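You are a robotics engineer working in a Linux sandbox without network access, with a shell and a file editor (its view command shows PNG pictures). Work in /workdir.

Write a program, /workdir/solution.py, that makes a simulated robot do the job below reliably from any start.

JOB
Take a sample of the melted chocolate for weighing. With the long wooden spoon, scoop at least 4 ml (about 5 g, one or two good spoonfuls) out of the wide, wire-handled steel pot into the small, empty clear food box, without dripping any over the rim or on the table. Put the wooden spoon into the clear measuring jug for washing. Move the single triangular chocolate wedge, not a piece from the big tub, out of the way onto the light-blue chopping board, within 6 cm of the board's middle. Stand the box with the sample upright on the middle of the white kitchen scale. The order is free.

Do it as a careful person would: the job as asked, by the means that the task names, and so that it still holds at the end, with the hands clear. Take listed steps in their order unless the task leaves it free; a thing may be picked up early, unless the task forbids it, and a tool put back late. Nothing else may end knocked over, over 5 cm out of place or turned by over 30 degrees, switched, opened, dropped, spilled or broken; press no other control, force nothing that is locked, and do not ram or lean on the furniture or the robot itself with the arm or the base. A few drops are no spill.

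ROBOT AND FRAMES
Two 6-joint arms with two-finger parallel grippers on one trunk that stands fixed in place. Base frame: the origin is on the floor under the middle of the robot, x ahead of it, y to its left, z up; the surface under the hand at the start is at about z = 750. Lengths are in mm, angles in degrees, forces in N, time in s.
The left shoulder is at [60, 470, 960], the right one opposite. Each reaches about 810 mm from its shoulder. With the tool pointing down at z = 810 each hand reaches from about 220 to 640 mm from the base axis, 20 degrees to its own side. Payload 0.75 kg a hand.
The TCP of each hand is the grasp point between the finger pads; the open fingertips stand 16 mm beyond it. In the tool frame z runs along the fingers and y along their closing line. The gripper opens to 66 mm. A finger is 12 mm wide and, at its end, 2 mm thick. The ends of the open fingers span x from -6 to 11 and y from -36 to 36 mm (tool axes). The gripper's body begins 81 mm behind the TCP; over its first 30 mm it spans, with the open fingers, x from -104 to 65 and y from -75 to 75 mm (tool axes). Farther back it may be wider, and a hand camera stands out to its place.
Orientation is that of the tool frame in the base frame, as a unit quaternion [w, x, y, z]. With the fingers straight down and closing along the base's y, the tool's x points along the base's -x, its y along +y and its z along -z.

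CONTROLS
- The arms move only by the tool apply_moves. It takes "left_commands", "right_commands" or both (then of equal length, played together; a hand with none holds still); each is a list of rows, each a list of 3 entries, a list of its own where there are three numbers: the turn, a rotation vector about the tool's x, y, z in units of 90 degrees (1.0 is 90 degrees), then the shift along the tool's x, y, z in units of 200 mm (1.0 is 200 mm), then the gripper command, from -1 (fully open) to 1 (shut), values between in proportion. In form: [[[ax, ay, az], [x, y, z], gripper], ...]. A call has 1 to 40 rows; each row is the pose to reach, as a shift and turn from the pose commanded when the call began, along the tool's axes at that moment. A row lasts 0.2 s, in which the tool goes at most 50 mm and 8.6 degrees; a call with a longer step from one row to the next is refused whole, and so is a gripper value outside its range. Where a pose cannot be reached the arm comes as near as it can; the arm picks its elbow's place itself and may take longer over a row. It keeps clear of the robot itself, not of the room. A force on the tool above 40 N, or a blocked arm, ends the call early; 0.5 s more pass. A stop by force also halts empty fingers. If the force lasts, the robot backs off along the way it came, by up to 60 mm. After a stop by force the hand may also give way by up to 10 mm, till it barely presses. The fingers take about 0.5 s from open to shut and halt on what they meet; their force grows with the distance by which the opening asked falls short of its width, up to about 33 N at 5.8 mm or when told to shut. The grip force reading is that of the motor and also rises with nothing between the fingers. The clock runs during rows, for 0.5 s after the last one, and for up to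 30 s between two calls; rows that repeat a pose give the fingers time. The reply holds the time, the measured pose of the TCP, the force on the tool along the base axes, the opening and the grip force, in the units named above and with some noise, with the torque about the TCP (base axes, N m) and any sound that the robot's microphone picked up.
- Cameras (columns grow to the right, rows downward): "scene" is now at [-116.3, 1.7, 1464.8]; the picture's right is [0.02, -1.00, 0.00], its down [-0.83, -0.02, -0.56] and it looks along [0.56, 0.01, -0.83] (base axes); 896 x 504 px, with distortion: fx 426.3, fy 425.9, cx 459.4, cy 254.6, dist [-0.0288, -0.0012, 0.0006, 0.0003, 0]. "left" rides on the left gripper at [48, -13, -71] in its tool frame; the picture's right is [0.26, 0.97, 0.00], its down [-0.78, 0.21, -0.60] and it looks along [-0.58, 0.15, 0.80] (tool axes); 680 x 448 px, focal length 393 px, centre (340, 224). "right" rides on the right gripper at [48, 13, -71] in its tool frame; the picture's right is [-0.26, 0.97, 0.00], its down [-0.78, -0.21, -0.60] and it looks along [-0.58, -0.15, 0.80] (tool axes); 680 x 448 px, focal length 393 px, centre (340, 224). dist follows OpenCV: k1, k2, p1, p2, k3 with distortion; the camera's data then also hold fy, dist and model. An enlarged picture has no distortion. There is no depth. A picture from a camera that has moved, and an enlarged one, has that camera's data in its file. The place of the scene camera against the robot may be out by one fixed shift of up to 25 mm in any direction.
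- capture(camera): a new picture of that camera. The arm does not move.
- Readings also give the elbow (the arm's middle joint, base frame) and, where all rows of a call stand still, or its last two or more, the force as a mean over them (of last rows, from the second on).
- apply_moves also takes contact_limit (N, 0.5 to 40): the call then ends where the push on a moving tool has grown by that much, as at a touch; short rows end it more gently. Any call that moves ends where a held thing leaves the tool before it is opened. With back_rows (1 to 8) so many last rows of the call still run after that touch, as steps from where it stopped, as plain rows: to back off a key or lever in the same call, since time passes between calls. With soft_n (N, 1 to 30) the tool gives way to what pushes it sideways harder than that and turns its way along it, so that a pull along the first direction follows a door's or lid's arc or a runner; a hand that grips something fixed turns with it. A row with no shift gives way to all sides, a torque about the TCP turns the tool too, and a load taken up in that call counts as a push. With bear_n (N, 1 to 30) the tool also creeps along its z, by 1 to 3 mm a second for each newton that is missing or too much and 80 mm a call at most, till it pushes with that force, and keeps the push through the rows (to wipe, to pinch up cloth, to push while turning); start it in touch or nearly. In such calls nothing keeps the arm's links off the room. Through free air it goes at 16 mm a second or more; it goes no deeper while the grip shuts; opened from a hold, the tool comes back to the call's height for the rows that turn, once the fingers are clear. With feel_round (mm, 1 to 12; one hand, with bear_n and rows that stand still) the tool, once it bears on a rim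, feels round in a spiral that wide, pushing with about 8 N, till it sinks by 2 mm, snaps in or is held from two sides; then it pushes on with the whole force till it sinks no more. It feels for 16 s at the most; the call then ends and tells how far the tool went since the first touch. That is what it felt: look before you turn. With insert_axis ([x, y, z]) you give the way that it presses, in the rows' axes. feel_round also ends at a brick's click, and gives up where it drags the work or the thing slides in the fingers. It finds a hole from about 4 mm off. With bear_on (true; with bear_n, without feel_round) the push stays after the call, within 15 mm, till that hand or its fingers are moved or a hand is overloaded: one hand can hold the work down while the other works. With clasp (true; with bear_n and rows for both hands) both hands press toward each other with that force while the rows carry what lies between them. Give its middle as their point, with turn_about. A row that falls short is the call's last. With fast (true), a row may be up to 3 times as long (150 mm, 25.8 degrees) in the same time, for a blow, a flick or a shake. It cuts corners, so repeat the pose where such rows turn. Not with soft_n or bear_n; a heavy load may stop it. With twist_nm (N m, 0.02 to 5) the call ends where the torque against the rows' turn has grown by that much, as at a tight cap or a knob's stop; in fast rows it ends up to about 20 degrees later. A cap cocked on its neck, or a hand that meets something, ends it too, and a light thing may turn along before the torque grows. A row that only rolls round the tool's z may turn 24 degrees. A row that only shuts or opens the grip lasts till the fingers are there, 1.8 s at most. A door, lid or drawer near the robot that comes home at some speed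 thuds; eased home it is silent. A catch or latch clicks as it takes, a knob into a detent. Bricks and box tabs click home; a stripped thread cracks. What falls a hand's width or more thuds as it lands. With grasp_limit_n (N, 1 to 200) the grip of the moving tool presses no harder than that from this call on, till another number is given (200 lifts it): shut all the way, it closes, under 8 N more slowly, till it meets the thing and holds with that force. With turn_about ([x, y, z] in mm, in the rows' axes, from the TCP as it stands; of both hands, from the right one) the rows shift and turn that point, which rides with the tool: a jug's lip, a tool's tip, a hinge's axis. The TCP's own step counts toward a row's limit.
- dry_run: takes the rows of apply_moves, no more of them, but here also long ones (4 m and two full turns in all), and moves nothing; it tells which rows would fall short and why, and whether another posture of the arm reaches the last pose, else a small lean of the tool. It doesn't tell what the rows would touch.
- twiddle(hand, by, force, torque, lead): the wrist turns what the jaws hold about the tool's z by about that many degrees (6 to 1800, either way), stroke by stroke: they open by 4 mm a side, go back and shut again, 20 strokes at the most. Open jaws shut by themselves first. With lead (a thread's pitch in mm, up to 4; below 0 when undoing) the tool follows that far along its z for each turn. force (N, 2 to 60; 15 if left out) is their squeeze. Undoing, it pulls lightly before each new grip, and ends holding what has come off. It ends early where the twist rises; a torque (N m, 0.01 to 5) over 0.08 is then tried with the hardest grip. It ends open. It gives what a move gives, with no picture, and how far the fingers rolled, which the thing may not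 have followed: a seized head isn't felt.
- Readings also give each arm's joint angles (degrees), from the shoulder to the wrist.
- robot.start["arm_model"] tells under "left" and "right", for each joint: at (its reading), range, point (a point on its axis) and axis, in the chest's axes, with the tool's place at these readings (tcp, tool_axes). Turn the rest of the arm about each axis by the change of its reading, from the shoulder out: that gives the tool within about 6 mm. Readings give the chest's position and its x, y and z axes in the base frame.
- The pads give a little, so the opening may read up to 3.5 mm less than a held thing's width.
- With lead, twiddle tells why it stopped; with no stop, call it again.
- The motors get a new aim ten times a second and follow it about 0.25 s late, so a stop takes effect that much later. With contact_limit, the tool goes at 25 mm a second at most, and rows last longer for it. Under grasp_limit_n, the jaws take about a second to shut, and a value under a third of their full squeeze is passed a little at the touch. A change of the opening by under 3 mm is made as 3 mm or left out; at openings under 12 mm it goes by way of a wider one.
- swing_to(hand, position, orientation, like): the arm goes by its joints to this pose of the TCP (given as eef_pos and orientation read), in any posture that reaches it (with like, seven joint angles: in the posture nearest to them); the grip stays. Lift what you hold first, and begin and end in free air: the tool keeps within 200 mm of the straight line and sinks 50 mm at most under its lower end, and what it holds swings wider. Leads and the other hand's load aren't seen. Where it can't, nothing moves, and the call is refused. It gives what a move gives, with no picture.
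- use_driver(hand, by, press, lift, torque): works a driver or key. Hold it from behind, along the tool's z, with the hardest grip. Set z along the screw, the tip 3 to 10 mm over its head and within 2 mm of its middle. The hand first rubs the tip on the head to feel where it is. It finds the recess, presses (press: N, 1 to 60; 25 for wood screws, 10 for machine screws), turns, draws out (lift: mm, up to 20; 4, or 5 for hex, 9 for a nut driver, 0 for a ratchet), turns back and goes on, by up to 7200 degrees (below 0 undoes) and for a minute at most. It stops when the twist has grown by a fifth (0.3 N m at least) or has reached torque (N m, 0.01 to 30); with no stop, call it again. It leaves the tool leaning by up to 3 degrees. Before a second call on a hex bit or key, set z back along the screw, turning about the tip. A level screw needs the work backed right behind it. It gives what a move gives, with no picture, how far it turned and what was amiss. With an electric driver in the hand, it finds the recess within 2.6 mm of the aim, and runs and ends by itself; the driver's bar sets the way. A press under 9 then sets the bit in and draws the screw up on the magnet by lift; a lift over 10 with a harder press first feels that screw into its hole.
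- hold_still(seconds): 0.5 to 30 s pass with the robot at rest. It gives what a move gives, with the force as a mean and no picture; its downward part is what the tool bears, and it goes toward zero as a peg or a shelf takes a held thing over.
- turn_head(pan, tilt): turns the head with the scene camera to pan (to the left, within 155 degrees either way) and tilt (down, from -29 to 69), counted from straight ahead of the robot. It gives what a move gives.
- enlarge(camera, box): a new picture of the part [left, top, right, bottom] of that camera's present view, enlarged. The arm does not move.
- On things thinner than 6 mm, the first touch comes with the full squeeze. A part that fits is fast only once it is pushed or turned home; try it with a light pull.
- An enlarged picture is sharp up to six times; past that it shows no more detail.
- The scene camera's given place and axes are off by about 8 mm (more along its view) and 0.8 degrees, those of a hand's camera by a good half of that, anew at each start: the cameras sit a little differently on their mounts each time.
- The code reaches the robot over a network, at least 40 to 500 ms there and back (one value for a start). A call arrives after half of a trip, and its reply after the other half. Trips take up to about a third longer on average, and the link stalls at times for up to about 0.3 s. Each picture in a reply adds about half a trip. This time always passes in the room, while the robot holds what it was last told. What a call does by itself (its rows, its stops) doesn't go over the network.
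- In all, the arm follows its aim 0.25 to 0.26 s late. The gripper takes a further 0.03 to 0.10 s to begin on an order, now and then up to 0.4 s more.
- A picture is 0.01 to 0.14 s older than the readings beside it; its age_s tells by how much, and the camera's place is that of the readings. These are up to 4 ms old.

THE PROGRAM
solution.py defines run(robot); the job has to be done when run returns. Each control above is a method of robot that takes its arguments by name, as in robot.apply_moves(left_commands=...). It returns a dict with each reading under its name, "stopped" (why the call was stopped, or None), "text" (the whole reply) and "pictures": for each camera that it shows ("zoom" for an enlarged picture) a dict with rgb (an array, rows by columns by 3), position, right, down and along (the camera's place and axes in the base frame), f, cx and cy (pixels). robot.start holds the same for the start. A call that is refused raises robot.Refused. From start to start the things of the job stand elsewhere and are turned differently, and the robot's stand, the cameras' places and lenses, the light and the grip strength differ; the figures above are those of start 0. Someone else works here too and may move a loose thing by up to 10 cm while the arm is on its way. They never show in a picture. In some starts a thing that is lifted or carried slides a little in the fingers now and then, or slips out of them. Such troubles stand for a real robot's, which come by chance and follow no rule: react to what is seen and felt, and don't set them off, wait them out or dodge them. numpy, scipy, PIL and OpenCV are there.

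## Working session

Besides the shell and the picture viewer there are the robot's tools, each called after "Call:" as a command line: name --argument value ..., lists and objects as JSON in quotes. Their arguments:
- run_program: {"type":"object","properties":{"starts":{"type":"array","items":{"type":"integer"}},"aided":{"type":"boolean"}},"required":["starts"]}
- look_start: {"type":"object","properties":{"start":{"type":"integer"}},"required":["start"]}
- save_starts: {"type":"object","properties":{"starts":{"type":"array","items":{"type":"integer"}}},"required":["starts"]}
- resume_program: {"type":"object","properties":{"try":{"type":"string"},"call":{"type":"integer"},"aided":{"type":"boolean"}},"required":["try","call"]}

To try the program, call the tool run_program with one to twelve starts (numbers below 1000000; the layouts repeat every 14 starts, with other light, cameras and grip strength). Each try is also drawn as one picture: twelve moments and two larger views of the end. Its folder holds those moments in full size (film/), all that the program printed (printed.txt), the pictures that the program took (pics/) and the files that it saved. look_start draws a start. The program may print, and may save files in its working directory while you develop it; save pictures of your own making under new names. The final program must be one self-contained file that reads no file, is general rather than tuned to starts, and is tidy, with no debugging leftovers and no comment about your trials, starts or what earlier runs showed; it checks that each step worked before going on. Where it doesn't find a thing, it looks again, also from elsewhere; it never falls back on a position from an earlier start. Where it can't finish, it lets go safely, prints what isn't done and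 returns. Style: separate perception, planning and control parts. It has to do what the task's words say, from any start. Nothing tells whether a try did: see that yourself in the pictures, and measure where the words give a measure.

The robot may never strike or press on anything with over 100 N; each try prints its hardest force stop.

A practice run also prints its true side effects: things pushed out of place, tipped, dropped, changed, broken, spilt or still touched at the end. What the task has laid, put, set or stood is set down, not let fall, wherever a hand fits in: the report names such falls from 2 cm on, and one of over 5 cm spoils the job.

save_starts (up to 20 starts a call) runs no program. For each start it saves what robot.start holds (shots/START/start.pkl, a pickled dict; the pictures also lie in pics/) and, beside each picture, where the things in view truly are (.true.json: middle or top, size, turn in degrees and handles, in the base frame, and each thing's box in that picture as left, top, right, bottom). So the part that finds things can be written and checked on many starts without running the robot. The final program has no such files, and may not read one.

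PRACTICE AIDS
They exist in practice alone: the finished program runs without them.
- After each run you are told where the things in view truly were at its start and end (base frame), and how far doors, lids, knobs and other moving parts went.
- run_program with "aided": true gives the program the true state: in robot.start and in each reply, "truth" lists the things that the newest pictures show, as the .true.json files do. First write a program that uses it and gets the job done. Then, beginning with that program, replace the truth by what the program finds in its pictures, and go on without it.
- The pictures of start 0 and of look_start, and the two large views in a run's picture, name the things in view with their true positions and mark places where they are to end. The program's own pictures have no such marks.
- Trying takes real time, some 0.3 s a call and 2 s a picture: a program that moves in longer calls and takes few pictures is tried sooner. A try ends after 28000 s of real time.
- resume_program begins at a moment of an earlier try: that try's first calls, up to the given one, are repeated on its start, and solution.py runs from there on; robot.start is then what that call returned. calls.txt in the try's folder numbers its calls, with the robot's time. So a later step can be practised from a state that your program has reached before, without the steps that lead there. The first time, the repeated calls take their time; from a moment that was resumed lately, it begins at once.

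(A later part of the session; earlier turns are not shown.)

View /tmp/m.png

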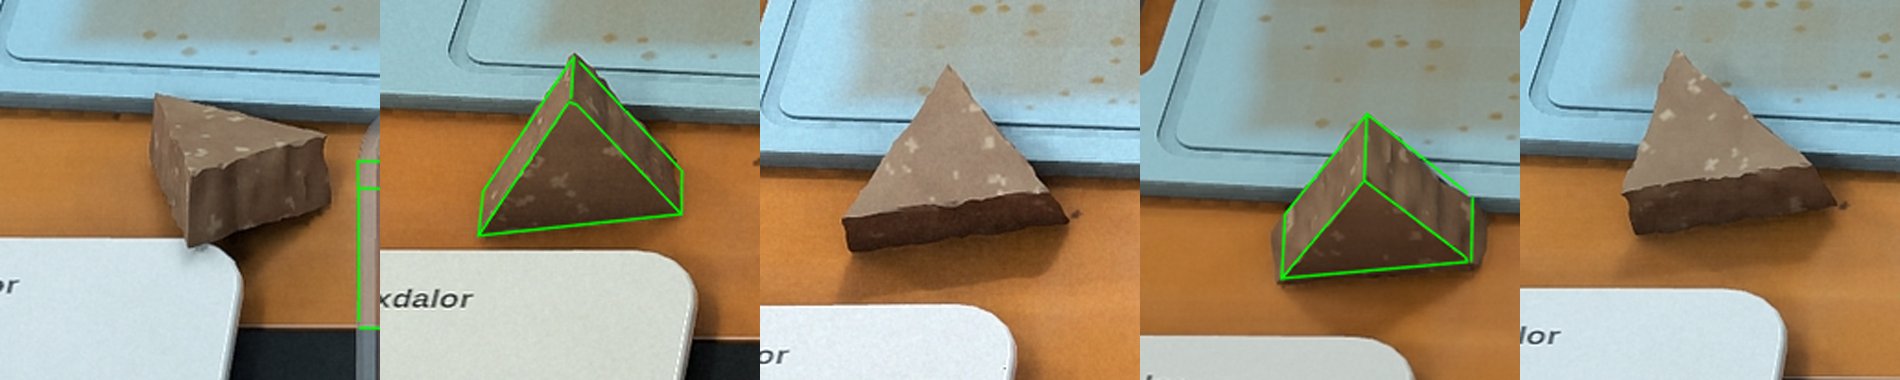

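```bash
cd /workdir; wc -l src/*.py; cat src/a_base.py
```

```text
  122 src/a_base.py
  579 src/b_see.py
  411 src/c_plan.py
  290 src/d_control.py
  527 src/e_job.py
 1929 total
"""Takes a sample of melted chocolate for weighing.

Parts: geometry, perception, planning, control, the job. Lengths are in mm, angles in degrees.
"""
from dataclasses import dataclass, replace
from itertools import product

import cv2
import numpy as np
from scipy.spatial.transform import Rotation

# ----------------------------------------------------------------------------------------------
# Geometry
# ----------------------------------------------------------------------------------------------

TABLE = 750.0
UP = np.array([0.0, 0.0, 1.0])
FINGERS_DOWN = np.diag([-1.0, 1.0, -1.0])


class Trouble(Exception):
    """A step did not work."""


def turn(axis, angle):
    """Rotation matrices about the axis 0, 1 or 2, for one angle or an array of them."""
    angle = np.radians(np.asarray(angle, float))
    i, j = (axis + 1) % 3, (axis + 2) % 3
    out = np.zeros(angle.shape + (3, 3))
    out[..., axis, axis] = 1
    out[..., i, i] = out[..., j, j] = np.cos(angle)
    out[..., j, i] = np.sin(angle)
    out[..., i, j] = -np.sin(angle)
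    return out


def attitude(yaw, pitch=0.0, roll=0.0):
    """Axes turned by yaw about z, then nose down by pitch, then by roll about the nose."""
    return turn(2, yaw) @ turn(1, pitch) @ turn(0, roll)


def from_rotvec(vector):
    return Rotation.from_rotvec(vector, degrees=True).as_matrix()


def to_rotvec(axes):
    return Rotation.from_matrix(axes).as_rotvec(degrees=True)


def wrap(angle):
    return (angle + 180.0) % 360.0 - 180.0


def heading(vector):
    return float(np.degrees(np.arctan2(vector[1], vector[0])))


def unit(vectors):
    return vectors / (np.linalg.norm(vectors, axis=-1, keepdims=True) + 1e-9)


@dataclass(frozen=True, eq=False)
class Pose:
    """A frame: its origin and, as columns, its axes. Both may be stacks of many."""
    at: np.ndarray
    axes: np.ndarray

    def __matmul__(self, inner):
        return Pose(self.at + (self.axes @ inner.at[..., None])[..., 0], self.axes @ inner.axes)

    def __getitem__(self, index):
        return Pose(self.at[index], self.axes[index])

    def inverse(self):
        back = np.swapaxes(self.axes, -1, -2)
        return Pose(-(back @ self.at[..., None])[..., 0], back)

    def place(self, points):
        """Points of this frame (N by 3) in the outer frame."""
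        return np.asarray(points, float) @ np.swapaxes(self.axes, -1, -2) + self.at[..., None, :]

    def point(self, x, y, z):
        return self.at + self.axes @ np.array([x, y, z], float)

    def moved(self, shift):
        return Pose(self.at + shift, self.axes)

    def toward(self, other, part):
        spin = from_rotvec(part * to_rotvec(self.axes.T @ other.axes))
        return Pose(self.at + part * (other.at - self.at), self.axes @ spin)

    def gap(self, other):
        """Distance and angle to the other pose."""
        return (float(np.linalg.norm(other.at - self.at)),
                float(np.linalg.norm(to_rotvec(self.axes.T @ other.axes))))

    def miss(self, other):
        """The shift and the turn from this pose to the other, along this one's axes."""
        step = self.inverse() @ other
        return np.r_[step.at, to_rotvec(step.axes)]

    @property
    def yaw(self):
        return heading(self.axes[:, 0])

    @property
    def pitch(self):
        return float(-np.degrees(np.arcsin(self.axes[2, 0])))

    @property
    def leans(self):
        return self.axes[2, 2] < np.cos(np.radians(5))


LEVEL = Pose(np.zeros(3), np.eye(3))


def standing(x, y, yaw, z=TABLE):
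    """The pose of a thing that stands level."""
    return Pose(np.stack(np.broadcast_arrays(x, y, z), -1).astype(float), turn(2, yaw))
```

```bash
cd /workdir; cat src/b_see.py
```

```text
# ----------------------------------------------------------------------------------------------
# Perception: the things' outlines are fitted to the edges in the pictures
# ----------------------------------------------------------------------------------------------

def pieces_of(line):
    """The pieces (N, 2, 3) between the points of a line."""
    return np.stack([line[:-1], line[1:]], 1)


def strokes(corners, z, closed=True, step=4.0):
    """Short pieces along a polygon at the height z."""
    corners = np.asarray(corners, float)
    if closed:
        corners = np.vstack([corners, corners[:1]])
    run = np.r_[0, np.cumsum(np.linalg.norm(np.diff(corners, axis=0), axis=1))]
    marks = np.linspace(0, run[-1], max(2, int(run[-1] / step) + 1))
    return pieces_of(np.stack([np.interp(marks, run, corners[:, 0]), np.interp(marks, run, corners[:, 1]),
                               np.full(len(marks), float(z))], 1))


def arc(radius, first=0.0, last=360.0, centre=(0.0, 0.0)):
    angles = np.radians(np.linspace(first, last, 2 + int(abs(last - first) / 6)))
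    return np.stack([np.cos(angles), np.sin(angles)], 1) * radius + centre


def rounded(length, width, radius, centre=(0.0, 0.0)):
    inner = np.array([length, width]) / 2 - radius
    signs = ((1, 1), (-1, 1), (-1, -1), (1, -1))
    return np.vstack([arc(radius, 90 * k, 90 * k + 90, inner * sign + centre) for k, sign in enumerate(signs)])


def mirrored(corners, z, step=4.0):
    """An open line and its mirror image across the x axis."""
    corners = np.asarray(corners, float)
    return np.vstack([strokes(corners, z, False, step), strokes(corners * [1, -1], z, False, step)])


@dataclass(frozen=True, eq=False)
class Shape:
    """A thing in its own frame, whose origin lies on what the thing stands on.

    edges are what a camera sees of it. solids are the upright rounded blocks that enclose it:
    middle x, length, width, corner radius, height. period is the turn after which it looks the same.
    """
    name: str
    period: float
    least_score: float
    solids: tuple
    edges: np.ndarray

    @property
    def radius(self):
        return float(np.linalg.norm(self.edges[..., :2], axis=-1).max())


STRAY = 115.0  # how far a thing is first looked for around its last place
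SCALE_TOP, BOARD_TOP, WEDGE_TOP, BOX_RIM, POT_RIM, JUG_RIM = 18.0, 8.0, 23.0, 60.0, 57.0, 144.0
WEDGE_CORNERS = np.array([[33.0, 12.7], [-27.0, 16.7], [-6.0, -29.4]])
SPOON_TIP, SPOON_AXIS, SPOON_LIP, SPOON_BELLY = 149.5, 6.0, 10.5, 9.5
SPOON_BOWL, SPOON_BOWL_HALF = 107.0, np.array([42.4, 24.0])

SCALE = Shape("kitchen scale", 360, 0.8, ((0, 220, 170, 19, 21),), np.vstack([
    strokes(rounded(221, 170, 19), SCALE_TOP - 1),
    strokes(rounded(25, 61, 1, (-85.5, 0.5)), SCALE_TOP),
    strokes(arc(9.5, centre=(-86, -54.5)), SCALE_TOP + 2)]))
BOARD = Shape("chopping board", 360, 0.75, ((0, 146, 260, 14, 8),), np.vstack([
    strokes(rounded(146, 236, 14, (1, 12)), BOARD_TOP),
    strokes(rounded(126, 191, 12, (2, -1)), BOARD_TOP),
    strokes(rounded(60, 14, 6.9, (2, 110.5)), BOARD_TOP)]))
BOX = Shape("food box", 180, 0.62, ((0, 162, 90, 25, 61),), np.vstack([
    strokes(rounded(162, 90, 25), BOX_RIM),
    strokes(rounded(153, 81, 21), BOX_RIM),
    strokes(rounded(143, 72, 20), 1)]))
POT = Shape("melting pot", 360, 0.55,
            ((0, 140, 140, 70, 58), (118, 110, 38, 12, 69), (-80, 34, 34, 3, 60)), np.vstack([
    mirrored(np.vstack([arc(65.5, 0, 72), [[0, 71]], arc(65.5, 108, 180)]), POT_RIM),
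    strokes(arc(53.5), POT_RIM - 3),
    mirrored([[68, 18.5], [130, 14], [160, 13.5], [168, 7], [169, 0]], 63),
    mirrored([[68, 15], [130, 10.5], [158, 10]], 63),
    mirrored([[-68, 16], [-92, 16]], POT_RIM)]))
JUG = Shape("measuring jug", 360, 0.55,
            ((0, 122, 122, 61, 145), (70, 64, 28, 8, 145), (-55, 34, 30, 14, 145)), np.vstack([
    mirrored(np.vstack([arc(59.5, 0, 140), [[-69, 7], [-71, 0]]]), JUG_RIM),
    mirrored([[55, 11], [82, 11]], JUG_RIM - 5),
    strokes(arc(49.5), 2)]))
SPOON = Shape("wooden spoon", 360, 0.9, ((0, 299, 14, 7, 13), (107, 85, 48, 24, 16)), np.vstack([
    strokes(arc(SPOON_BOWL_HALF, -160, 160, (SPOON_BOWL, 0)), SPOON_LIP, False),
    mirrored([[60, 5.4], [-146, 6.3], [-SPOON_TIP, 0]], SPOON_AXIS)]))
WEDGE = Shape("chocolate wedge", 360, 0.85, ((0, 66, 66, 33, 23),), strokes(WEDGE_CORNERS, WEDGE_TOP, step=2))
TINTS = {WEDGE: (WEDGE.edges[:, 0] * [0.6, 0.6, 1], 0.12, 0.76),
         SPOON: (np.array([(x, 0, 10) for x in range(-140, 140, 10)]), 0.3, 1.02)}
# What a thing may lie on: its height, and how far in from its outline it reaches.
FLAT_TOPS = ((BOARD, BOARD_TOP, np.inf), (SCALE, SCALE_TOP, np.inf))
RIMS = ((POT, POT_RIM, 17.0), (BOX, BOX_RIM, 6.0))
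WEDGE_FRAME = np.vstack([strokes(WEDGE_CORNERS, 0), strokes(WEDGE_CORNERS, WEDGE_TOP)]
                        + [pieces_of(np.linspace((*corner, 0), (*corner, WEDGE_TOP), 7)) for corner in WEDGE_CORNERS])
UNDERSIDES = {WEDGE: WEDGE_FRAME[:, 0], BOX: strokes(rounded(143, 72, 20), 0)[:, 0], SPOON: SPOON.edges[:, 0] * [1, 1, 0]}
LEANINGS = {BOX: ((0, 0), (0, 16), (0, -16), (8, 0), (-8, 0)), SPOON: ((0, 0), (-24, 0), (-16, 0), (14, 0), (26, 0))}
FINGER_OUTLINE = np.array([[14.8, 16.1, -16], [8.1, 2.8, 16], [8.1, 0, 16], [-1.4, 0, 16], [-19.2, 4.8, -34]])


def finger_outlines(width):
    """The fingers' outlines as the hand's camera sees them, in the tool's frame."""
    return [(FINGER_OUTLINE + [0, width / 2, 0]) * [1, side, 1] for side in (-1, 1)]


def edge_field(rgb, noise=2.5):
    """Each pixel's edge as (cos, sin) of twice its direction, scaled by its local contrast."""
    smooth = cv2.GaussianBlur(rgb, (0, 0), 1.0)
    gx = cv2.Sobel(smooth, cv2.CV_32F, 1, 0, scale=1 / 8)
    gy = cv2.Sobel(smooth, cv2.CV_32F, 0, 1, scale=1 / 8)
    xx, yy, xy = (gx * gx).sum(2), (gy * gy).sum(2), (gx * gy).sum(2)
    around = cv2.GaussianBlur(xx + yy, (0, 0), 2.5)
    return np.dstack([yy - xx, -2 * xy]) / (0.5 * (xx + yy + around) + noise ** 2)[..., None]


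def doubled(vectors):
    x, y = vectors[..., 0], vectors[..., 1]
    return np.stack([x * x - y * y, 2 * x * y], -1) / (x * x + y * y + 1e-9)[..., None]


def sample(image, pixels):
    flat = pixels.reshape(-1, pixels.shape[-2], 2).astype(np.float32)
    return cv2.remap(image, flat, None, cv2.INTER_LINEAR).reshape(pixels.shape[:-1] + image.shape[2:])


class View:
    """A picture and its camera, whose frame has x to the picture's right and z along the view.

    fix is the motion from where the camera is said to be to where it is.
    """

    def __init__(self, picture, fix=LEVEL):
        self.rgb = np.ascontiguousarray(np.asarray(picture["rgb"], np.float32)[..., :3])
        self.camera = fix @ Pose(np.array(picture["position"], float),
                                 np.array([picture["right"], picture["down"], picture["along"]], float).T)
        self.focal = np.array([picture["f"], picture.get("fy", picture["f"])], float)
        self.centre = np.array([picture["cx"], picture["cy"]], float)
        self.radial = np.array(picture.get("dist", (0.0, 0.0))[:2], float)
        self.clear = np.ones(self.rgb.shape[:2], np.float32)
        self.fields = {}

    def project(self, points):
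        local = (points - self.camera.at) @ self.camera.axes
        flat = local[..., :2] / np.maximum(local[..., 2:], 1.0)
        if self.radial.any():
            square = np.minimum((flat ** 2).sum(-1, keepdims=True), 3.0)
            flat = flat * (1 + self.radial[0] * square + self.radial[1] * square ** 2)
        return self.centre + self.focal * flat

    def pixel_size(self, point):
        return float(np.linalg.norm(point - self.camera.at) / self.focal[0])

    def hide(self, balls, margin):
        """Marks what lies behind the balls (x, y, z, radius) as not to be seen."""
        for ball in balls:
            if (ball[:3] - self.camera.at) @ self.camera.axes[:, 2] > ball[3] + margin:
                u, v = np.clip(self.project(ball[:3]), -9999, 9999).astype(int)
                cv2.circle(self.clear, (int(u), int(v)), int((ball[3] + margin) / self.pixel_size(ball[:3])), 0, -1)
        self.fields = {}

    def hide_fingers(self, width):
        """The same for the fingers, in a view that is given in the tool's frame."""
        for outline in finger_outlines(width):
            pixels = self.project(outline)
            pixels[[0, -1]] += 8 * (pixels[[0, -1]] - pixels[[1, -2]])
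            cv2.fillPoly(self.clear, [pixels.astype(np.int32)], 0)
            cv2.polylines(self.clear, [pixels.astype(np.int32)], False, 0, int(3 / self.pixel_size(outline[2])))
        self.fields = {}

    def shows(self, pieces):
        return sample(self.clear, self.project(pieces.mean(-2))) > 0.5

    def field(self, blur):
        """The edge field, blurred by about that many pixels."""
        level = 0 if blur < 0.7 else 1 + int(np.round(2 * np.log2(max(blur, 1.0))))
        if level not in self.fields:
            if level == 0:
                self.fields[0] = edge_field(self.rgb) * self.clear[..., None]
            else:
                sigma = 2 ** ((level - 1) / 2)
                self.fields[level] = cv2.GaussianBlur(self.field(0), (0, 0), sigma) * np.hypot(1, sigma / 1.6)
        return self.fields[level]

    def support(self, pieces, blur=0.0):
        """How well the picture's edges follow each of the pieces (..., N, 2, 3)."""
        ends = self.project(pieces.reshape(-1, 3)).reshape(pieces.shape[:-1] + (2,))
        first, last = ends[..., 0, :], ends[..., 1, :]
        return (sample(self.field(blur), (first + last) / 2) * doubled(last - first)).sum(-1)

    def from_above(self, centre, reach, z, step):
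        """The plane at the height z around the centre, and where it is seen. Columns go with x, rows with y."""
        x, y = np.meshgrid(*(c + np.arange(-r, r + step / 2, step) for c, r in zip(centre, reach)))
        pixels = self.project(np.dstack([x, y, np.full(x.shape, z)])).astype(np.float32)
        plan = cv2.remap(self.rgb, pixels, None, cv2.INTER_LINEAR, borderMode=cv2.BORDER_REPLICATE)
        return plan, sample(self.clear, pixels)


def placed(edges, pose):
    points = pose.place(edges.reshape(-1, 3))
    return points.reshape(points.shape[:-2] + edges.shape)


def all_edges(things):
    return np.vstack([placed(thing.edges, pose) for thing, pose in things.items()])


def climb(merit, first, spread, rounds=10, count=120):
    """Cross-entropy search; merit(candidates, narrowing) rates a batch of parameter vectors."""
    rng = np.random.default_rng(0)
    mean, cover = np.array(first, float), np.diag(np.square(spread, dtype=float))
    for k in range(rounds):
        draws = rng.multivariate_normal(np.zeros(len(mean)), cover, count // 2, method="cholesky")
        batch = mean + np.vstack([draws, -draws])
        best = batch[np.argsort(merit(batch, 0.72 ** k))[-count // 6:]]
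        cover = 0.7 * np.cov(best.T) + 0.3 * cover
        mean = best.mean(0)
    return mean


def best_fit(merit, spread, draws=3000, starts=4):
    """The best parameters around zero, from the likeliest of many draws. Returns them and their merit."""
    spread = np.asarray(spread, float)

    def weighed(batch, narrowing):
        return merit(batch, narrowing) - 0.006 * np.square(batch / spread).sum(1)

    batch = np.random.default_rng(0).normal(size=(draws, len(spread))) * spread
    rating = np.concatenate([weighed(part, 1.5) for part in np.array_split(batch, 1 + draws // 500)])
    fits = np.array([climb(weighed, first, 0.4 * spread, 12, 100) for first in batch[np.argsort(rating)[-starts:]]])
    best = fits[np.argmax(weighed(fits, 0.0))]
    return best, float(merit(best[None], 0.0)[0])


def candidates(view, thing, centre, reach, floor, count=6, cell=3.0):
    """The likeliest places (x, y, yaw) of a thing's middle within the reach around the centre."""
    half = int(thing.radius / cell) + 2
    cells = np.ceil(np.asarray(reach) / cell).astype(int) + half
    middles, runs = thing.edges.mean(1), thing.edges[:, 1] - thing.edges[:, 0]
    levels = np.round(middles[:, 2] / 6)
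    layers = []
    for level in np.unique(levels):
        own = levels == level
        plan, seen = view.from_above(centre, cells * cell, floor + middles[own, 2].mean(), cell / 3)
        field = edge_field(plan) * seen[..., None]
        layers.append((own, cv2.split(cv2.GaussianBlur(field, (0, 0), 2.0)[::3, ::3].astype(np.float32))))
    best = best_yaw = None
    for yaw in np.arange(0, thing.period, min(8.0, np.degrees(1.5 * cell / thing.radius))):
        spin = turn(2, yaw).T
        spots = np.round((middles @ spin)[:, :2] / cell).astype(int) + half
        weights = doubled(runs @ spin)
        total = 0
        for own, channels in layers:
            for k, channel in enumerate(channels):
                kernel = np.zeros((2 * half + 1,) * 2, np.float32)
                np.add.at(kernel, (spots[own, 1], spots[own, 0]), weights[own, k])
                total = total + cv2.matchTemplate(channel, kernel, cv2.TM_CCORR)
        if best is None:
            best, best_yaw = total, np.zeros(total.shape)
        best_yaw[total > best] = yaw
        best = np.maximum(best, total)
    rows, columns = np.nonzero(best == cv2.dilate(best, np.ones((7, 7), np.uint8)))
    order = np.argsort(-best[rows, columns])[:count]
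    corner = np.asarray(centre[:2]) - (cells - half) * cell
    return [(corner[0] + cell * c, corner[1] + cell * r, best_yaw[r, c])
            for r, c in zip(rows[order], columns[order])]


@dataclass(frozen=True, eq=False)
class Sighting:
    """A pose, how well the picture bears it out, and how much of the thing is in sight there."""
    pose: Pose
    score: float
    seen: float


def best_sighting(sightings):
    return max(sightings, key=lambda sighting: sighting.score, default=Sighting(LEVEL, 0.0, 0.0))


def sighting_of(view, edges, pose, least_seen=0.5):
    pieces = placed(edges, pose)
    seen = float(view.shows(pieces).mean())
    return Sighting(pose, float(view.support(pieces, 0.6 / view.pixel_size(pose.at)).mean() / max(seen, least_seen)), seen)


def settle_outline(view, thing, guess, floor, slack=0.0):
    """Fits a thing near the guess (x, y, yaw). With slack, it may lie that much nearer or farther."""
    start = np.array([guess[0], guess[1], floor])
    blur = 2.0 / view.pixel_size(start)
    nearer = (view.camera.at - start) / (view.camera.at[2] - floor)

    def poses(batch):
        return standing(batch[..., 0], batch[..., 1], batch[..., 2], floor).moved(slack * batch[..., 3:] * nearer)

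    def merit(batch, narrowing):
        return view.support(placed(thing.edges, poses(batch)), blur * narrowing).mean(-1)

    best = climb(merit, (*guess, 0.0), [3, 3, np.degrees(3 / thing.radius), 1], 11 if slack else 7, 60)
    return sighting_of(view, thing.edges, poses(best))


def beside(solid, points):
    """How far the points, in a thing's frame, lie beside one of its solids."""
    middle, length, width, radius, _ = solid
    over = np.abs(points[..., :2] - [middle, 0]) - [length / 2 - radius, width / 2 - radius]
    return np.linalg.norm(np.maximum(over, 0), axis=-1) + np.minimum(over.max(-1), 0) - radius


def floors_under(points, things, bearers=FLAT_TOPS):
    """The height of what lies under each of the points: the table, or the top or rim of one of the things."""
    heights = np.full(points.shape[:-1], TABLE)
    for thing, top, width in bearers:
        if thing in things:
            inward = -beside(thing.solids[0], things[thing].inverse().place(points))
            heights[(0 < inward) & (inward < width)] = TABLE + top
    return heights


def floor_under(point, things):
    return float(floors_under(np.array([[point[0], point[1], TABLE]]), things)[0])


def tinted(view, thing, points):
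    """Which of the points look as brown as the thing should."""
    least, most = TINTS[thing][1:]
    red, _, blue = np.moveaxis(sample(view.rgb, view.project(points)) + 1, -1, 0)
    return (np.exp(least) * blue < red) & (red < np.exp(most) * blue)


def has_its_colour(view, thing, pose):
    """A second test for the things whose outline is easily mistaken."""
    return thing not in TINTS or tinted(view, thing, pose.place(TINTS[thing][0])).mean() > 0.5


def search(view, thing, centre, reach, things, slack=0.0):
    """The best sighting of a thing within the reach around the centre; a small one may stand on one of the things."""
    supports, rough = (things, TABLE + SCALE_TOP / 2) if thing in (WEDGE, BOX) else ({}, TABLE)
    fits = []
    for x, y, yaw in candidates(view, thing, centre[:2], reach, rough):
        floor = floor_under((x, y), supports)
        x, y = (x, y) + (view.camera.at[:2] - (x, y)) * (floor - rough) / (view.camera.at[2] - rough)
        fit = settle_outline(view, thing, (x, y, yaw), floor, slack)
        if has_its_colour(view, thing, fit.pose):
            fits.append(fit)
    return best_sighting(fits)


def resting(thing, poses, things):
    """The poses raised or lowered till the thing bears on what is under it, and whether each bridges two heights."""
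    points = poses.place(UNDERSIDES[thing])
    floors = floors_under(points, things, RIMS if thing is SPOON else FLAT_TOPS)
    return poses.moved(UP * (floors - points[..., 2]).max(-1, keepdims=True)), np.ptp(floors, axis=-1) > 0


def leaning_guesses(view, thing, centre):
    """Rough poses near the centre of the box or the spoon, which can only tilt a little."""
    guesses = []
    for pitch, roll in LEANINGS[thing]:
        tilt = Pose(np.zeros(3), attitude(0, pitch, roll))
        floor = TABLE - tilt.place(UNDERSIDES[thing])[:, 2].min()
        tilted = replace(thing, period=360, edges=placed(thing.edges, tilt))
        guesses += [standing(*place, floor) @ tilt for place in candidates(view, tilted, centre[:2], (STRAY, STRAY), floor, 4)]
    return guesses


def tumbled_guesses(views, centre, things, count=4000):
    """Rough poses near the centre of the wedge in any posture, in which most of it looks brown in all the views."""
    def rating(poses):
        return sum(tinted(view, WEDGE, poses.place(UNDERSIDES[WEDGE])).mean(-1)
                   + view.support(placed(WEDGE_FRAME[::2], poses), 3.0 / view.pixel_size(centre)).mean(-1) for view in views)

    rng = np.random.default_rng(0)
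    spots = np.array([centre[0], centre[1], TABLE + 18]) + rng.uniform(-STRAY, STRAY, (count, 1, 3)) * [1, 1, 0]
    brown = sum(tinted(view, WEDGE, spots + WEDGE_FRAME[::6, 0] * 0.7 - 8 * UP).mean(-1) for view in views)
    spots = spots[np.argsort(-brown)[:count // 60], 0]
    guesses = []
    for _ in range(10):
        axes = Rotation.from_quat(rng.normal(size=(count, 4))).as_matrix()
        axes = axes[axes[:, 2, 2] > -0.3]
        poses, _ = resting(WEDGE, Pose(rng.choice(spots, len(axes)) - axes[..., 2] * WEDGE_TOP / 2, axes), things)
        guesses += list(poses[np.argsort(-rating(poses))[:3]])
    return guesses


def search_fallen(views, thing, centre, things):
    """The best sighting near the centre of a thing that has fallen, and may lie on its side or partly on another."""
    def fit(near):
        def poses(batch):
            spin = from_rotvec(batch[..., 2:] * [thing is not SPOON, 1, 1])
            return resting(thing, Pose(near.at + batch[..., :2] @ np.eye(3)[:2], near.axes @ spin), things)

        def merit(batch, narrowing):
            tried, _ = poses(batch)
            return sum(view.support(placed(edges, tried), 3.0 * narrowing / view.pixel_size(near.at)).mean(-1)
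                       for view, edges in zip(views, outlines)) / len(views) - 0.01 * tried.at[:, 2]

        outlines = [outline_from(thing, near, view) for view in views]
        pose, bridges = poses(climb(merit, np.zeros(5), [4, 4, 6, 6, np.degrees(4 / thing.radius)], 12))
        score = np.mean([sighting_of(view, outline_from(thing, pose, view), pose).score for view in views])
        stable = bridges or not pose.leans or thing is WEDGE and abs(pose.axes[2, 2]) < 0.2
        return Sighting(pose, score * (stable and has_its_colour(views[0], thing, pose)), 1.0)

    guesses = tumbled_guesses(views, centre, things) if thing is WEDGE else leaning_guesses(views[0], thing, centre)
    return fit(best_sighting(map(fit, guesses)).pose)


def track(view, thing, things, within):
    """The pose of one of the things: as it was unless it is seen elsewhere, None if it is gone."""
    pose = things[thing]
    old = sighting_of(view, outline_from(thing, pose, view) if pose.leans else thing.edges, pose, 0.05)
    if old.seen > 0.6 and old.score > 1.25 * thing.least_score:
        return pose
    new = old if pose.leans else search(view, thing, pose.at, (STRAY, STRAY), things)
    if new.score >= thing.least_score and new.score > old.score + 0.15 and (old.seen > 0.2 or new.seen > 0.8):
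        turned = abs(wrap((new.pose.yaw - pose.yaw) * 360 / thing.period)) * thing.period / 360
        return new.pose if new.pose.gap(pose)[0] > within or turned > 15 and within < 10 and new.seen > 0.85 else pose
    return None if old.seen > 0.3 and old.score < 0.55 * thing.least_score else pose


def swivel(pivot, batch):
    """Motions from rows of a shift and a turn about the pivot."""
    spin = from_rotvec(batch[..., 3:])
    return Pose(pivot + batch[..., :3] - spin @ pivot, spin)


def camera_error(view, pivot, pieces, spread, blur):
    """The motion that brings a camera to where it truly is, from known edges in its picture, and a score."""
    pieces = pieces[view.shows(pieces)]
    if len(pieces) < 20:
        return LEVEL, 0.0
    pieces = pieces[::1 + len(pieces) // 260]

    def merit(batch, narrowing):
        return view.support(placed(pieces, swivel(pivot, batch).inverse()), blur * max(narrowing, 0.16)).mean(-1)

    best, score = best_fit(merit, spread)
    return swivel(pivot, best), score


def mount_error(view, width):
    """The same for a hand's camera on its mount, from the fingers in a view that is given in the tool's frame."""
    pieces = np.vstack([pieces_of(np.linspace(outline[k], outline[k + 1], count))
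                        for outline in finger_outlines(width) for k, count in ((0, 14), (2, 9), (3, 16))])

    def errors(batch):
        return swivel(view.camera.at, np.concatenate([batch[..., :3] @ view.camera.axes.T, batch[..., 3:]], -1))

    def merit(batch, narrowing):
        return view.support(placed(pieces, errors(batch).inverse()), 4.0 * max(narrowing, 0.3)).mean(-1)

    best, score = best_fit(merit, (4, 4, 8, 0.25, 0.25, 0.25), 20000, 6)
    return errors(best), score


def spoon_outline(eye):
    """The edges of the spoon in its own frame, as they show to an eye at that place of the frame."""
    half, middle = np.r_[SPOON_BOWL_HALF, SPOON_BELLY], np.array([SPOON_BOWL, 0, SPOON_LIP])
    sight = unit((eye - middle) / half)
    level = unit(np.cross(sight, UP))
    belly = pieces_of(arc(1.0, 0, 180) @ [level, np.cross(sight, level)])
    belly = belly[(belly[:, 0, 2] < -0.3) & (belly[:, 0, 0] > -0.85)]
    bowl = np.vstack([pieces_of(arc(1.0, -160, 160) @ np.eye(3)[:2]), belly])
    bowl[..., 2] += 0.09 * bowl[..., 0] - 0.18 * bowl[..., 0] ** 2
    flat = np.vstack([mirrored([[58, 5.6], [-144, 6.1]], 0, 6), strokes(arc(6.1, 110, 250, (-144.3, 0)), 0, False, 0.9)])
    across = unit(np.cross([1, 0, 0], eye - SPOON_AXIS * UP))
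    return np.vstack([bowl * half + middle, flat[..., :2] @ [[1, 0, 0], across] + SPOON_AXIS * UP])


def wedge_outline(eye):
    """The same for the wedge: the edges of its faces that are turned to the eye."""
    sides = [(first, heading(last - first)) for first, last in zip(WEDGE_CORNERS, np.roll(WEDGE_CORNERS, -1, axis=0))]
    normals = np.array([UP, -UP] + [turn(2, way)[:, 1] * -1 for _, way in sides])
    offsets = np.array([WEDGE_TOP, 0] + [normal[:2] @ first for normal, (first, _) in zip(normals[2:], sides)])
    on_face = WEDGE_FRAME.mean(1) @ normals.T > offsets - 0.5
    return WEDGE_FRAME[(on_face & (normals @ eye > offsets + 25)).any(1)]


def outline_from(thing, pose, view):
    """The edges of a thing that show in a view, whatever its posture."""
    eye = pose.inverse().point(*view.camera.at)
    return spoon_outline(eye) if thing is SPOON else wedge_outline(eye) if thing is WEDGE else thing.edges


def fit_spoon(views, near, pivot, spread, blur, draws):
    """The pose of the spoon that the views bear out best, moved from a near one along the pivot's axes."""
    outlines = [spoon_outline(near.inverse().point(*view.camera.at)) for view in views]
    inner = pivot.inverse() @ near

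    def poses(batch):
        return pivot @ Pose(batch[..., :3], from_rotvec(batch[..., 3:])) @ inner

    def merit(batch, narrowing):
        spoons = poses(batch)
        return sum(view.support(placed(edges, spoons), max(blur * narrowing, 0.6) / view.pixel_size(pivot.at)).mean(-1)
                   for view, edges in zip(views, outlines))

    return poses(best_fit(merit, spread, draws, 1 + draws // 1000)[0])


def held_spoon(views, expected, tool, spreads):
    """The spoon as each view shows it. The spreads, tried in turn, tell how far it may have slid and turned in the fingers."""
    along = expected.axes[:, 0]
    normal = unit(np.cross(along, tool.axes[:, 1]))
    grip = expected.point((tool.point(0, 0, 12) - expected.at) @ along, 0, SPOON_AXIS)
    pivot = Pose(grip, np.stack([along, np.cross(normal, along), normal], 1))

    def sighting(view, rough):
        pose = fit_spoon([view], rough, Pose(grip, rough.axes), (3, 3, 3, 4, 1.5, 1.5), 2.0, 2000)
        return sighting_of(view, spoon_outline(pose.inverse().point(*view.camera.at)), pose, 0.25)

    fits = []
    for spread in spreads:
        rough = fit_spoon(views, expected, pivot, spread, 4.0, int(300 * spread[4]) + 1500)
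        fits.append([sighting(view, rough) for view in views])
        if np.mean([fit.score for fit in fits[-1]]) > 0.98:
            break
    return max(fits, key=lambda sightings: sum(fit.score for fit in sightings))


def spoon_gauges(view, spoon):
    """What a picture tells of the spoon's pose: functions of a pose that are zero for the true one, with their noise."""
    def gauge(spots, signs, lengthwise, noise):
        ray = unit(spoon.point(*spots[0]) - view.camera.at)
        across = unit(np.cross(ray, spoon.axes[:, 0]))
        way = np.cross(across, ray) if lengthwise else across
        return lambda pose: signs @ (pose.place(spots) - spoon.place(spots)) @ way, noise

    bowl, butt = [(SPOON_BOWL - 12, 0, SPOON_LIP - 2)], [(-SPOON_TIP, 0, SPOON_AXIS)]
    sides = [(SPOON_BOWL, side * SPOON_BOWL_HALF[1], SPOON_LIP) for side in (-1, 1)]
    shown = view.shows(spoon.place([bowl[0], butt[0]])[:, None])
    return [gauge(bowl, [1], False, 0.8 if shown[0] else 3), gauge(bowl, [1], True, 1.2 if shown[0] else 8),
            gauge(butt, [1], False, 1.8), gauge(butt, [1], True, 2.5 if shown[1] else 30),
            gauge(sides, [1, -1], False, 0.9 + abs(spoon.pitch) / 15 if shown[0] else 30)]


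def leaning_spoon_score(view, jug, bearing):
    """How clearly the spoon's handle rises from the jug's floor over its rim, near the bearing."""
    def merit(batch, narrowing):
        around = turn(2, bearing + batch[:, 0])
        tip = jug.at + (around @ (np.tanh(batch[:, 1:4]) * [20, 25, 2] + [-22, 0, 6])[..., None])[..., 0]
        axis = unit(jug.at + around[..., 0] * (52 + batch[:, 4:]) + JUG_RIM * UP - tip)
        line = tip[:, None] + np.arange(130, 2 * SPOON_TIP - 5, 6)[:, None] * axis[:, None]
        across = SPOON_AXIS * unit(np.cross(axis, view.camera.at - tip))[:, None]
        pieces = np.concatenate([np.stack([side[:, :-1], side[:, 1:]], 2) for side in (line - across, line + across)], 1)
        return view.support(pieces, 4.0 * max(narrowing, 0.15) / view.pixel_size(jug.at)).mean(-1)

    return best_fit(merit, (60, 1, 1, 1, 4))[1]


def puddle_area(view, box):
    """The area in square mm of the largest patch on the box's floor that is darker and browner than the rest."""
    x, y = np.meshgrid(np.arange(-70, 70.5), np.arange(-36, 36.5))
    pixels = view.project(box.place(np.dstack([x, y, np.full(x.shape, 3.0)])))
    red, green, blue = np.moveaxis(sample(cv2.GaussianBlur(view.rgb, (0, 0), 1.0), pixels) + 1, -1, 0)
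    brown = np.log(red / blue)
    wet = (green < 0.9 * np.percentile(green, 60)) & (brown > np.percentile(brown, 30) + 0.17)
    wet = (wet & (sample(view.clear, pixels) > 0.5)).astype(np.uint8)
    for operation, size in ((cv2.MORPH_OPEN, 5), (cv2.MORPH_CLOSE, 11)):
        wet = cv2.morphologyEx(wet, operation, cv2.getStructuringElement(cv2.MORPH_ELLIPSE, (size, size)))
    outlines, _ = cv2.findContours(wet, cv2.RETR_EXTERNAL, cv2.CHAIN_APPROX_SIMPLE)
    return max((cv2.contourArea(outline) for outline in outlines), default=0.0)


def bowl_ruddiness(view, spoon):
    """How much redder than blue each square mm of the spoon's bowl looks."""
    x, y = np.mgrid[-45:46, -24:25].reshape(2, -1)
    inside = np.hypot(x / SPOON_BOWL_HALF[0], y / SPOON_BOWL_HALF[1]) < 0.9
    points = np.stack([x + SPOON_BOWL + 3, y, np.full(x.shape, 8.0)], -1)[inside]
    red, _, blue = sample(view.rgb, view.project(spoon.place(points))).T
    return red - blue


def spoonful_area(view, spoon, wood):
    """The area in square mm of the spoon's bowl that is much less ruddy than bare wood."""
    part = bowl_ruddiness(view, spoon) / wood
    return int(((0.1 < part) & (part < 0.6)).sum())
```

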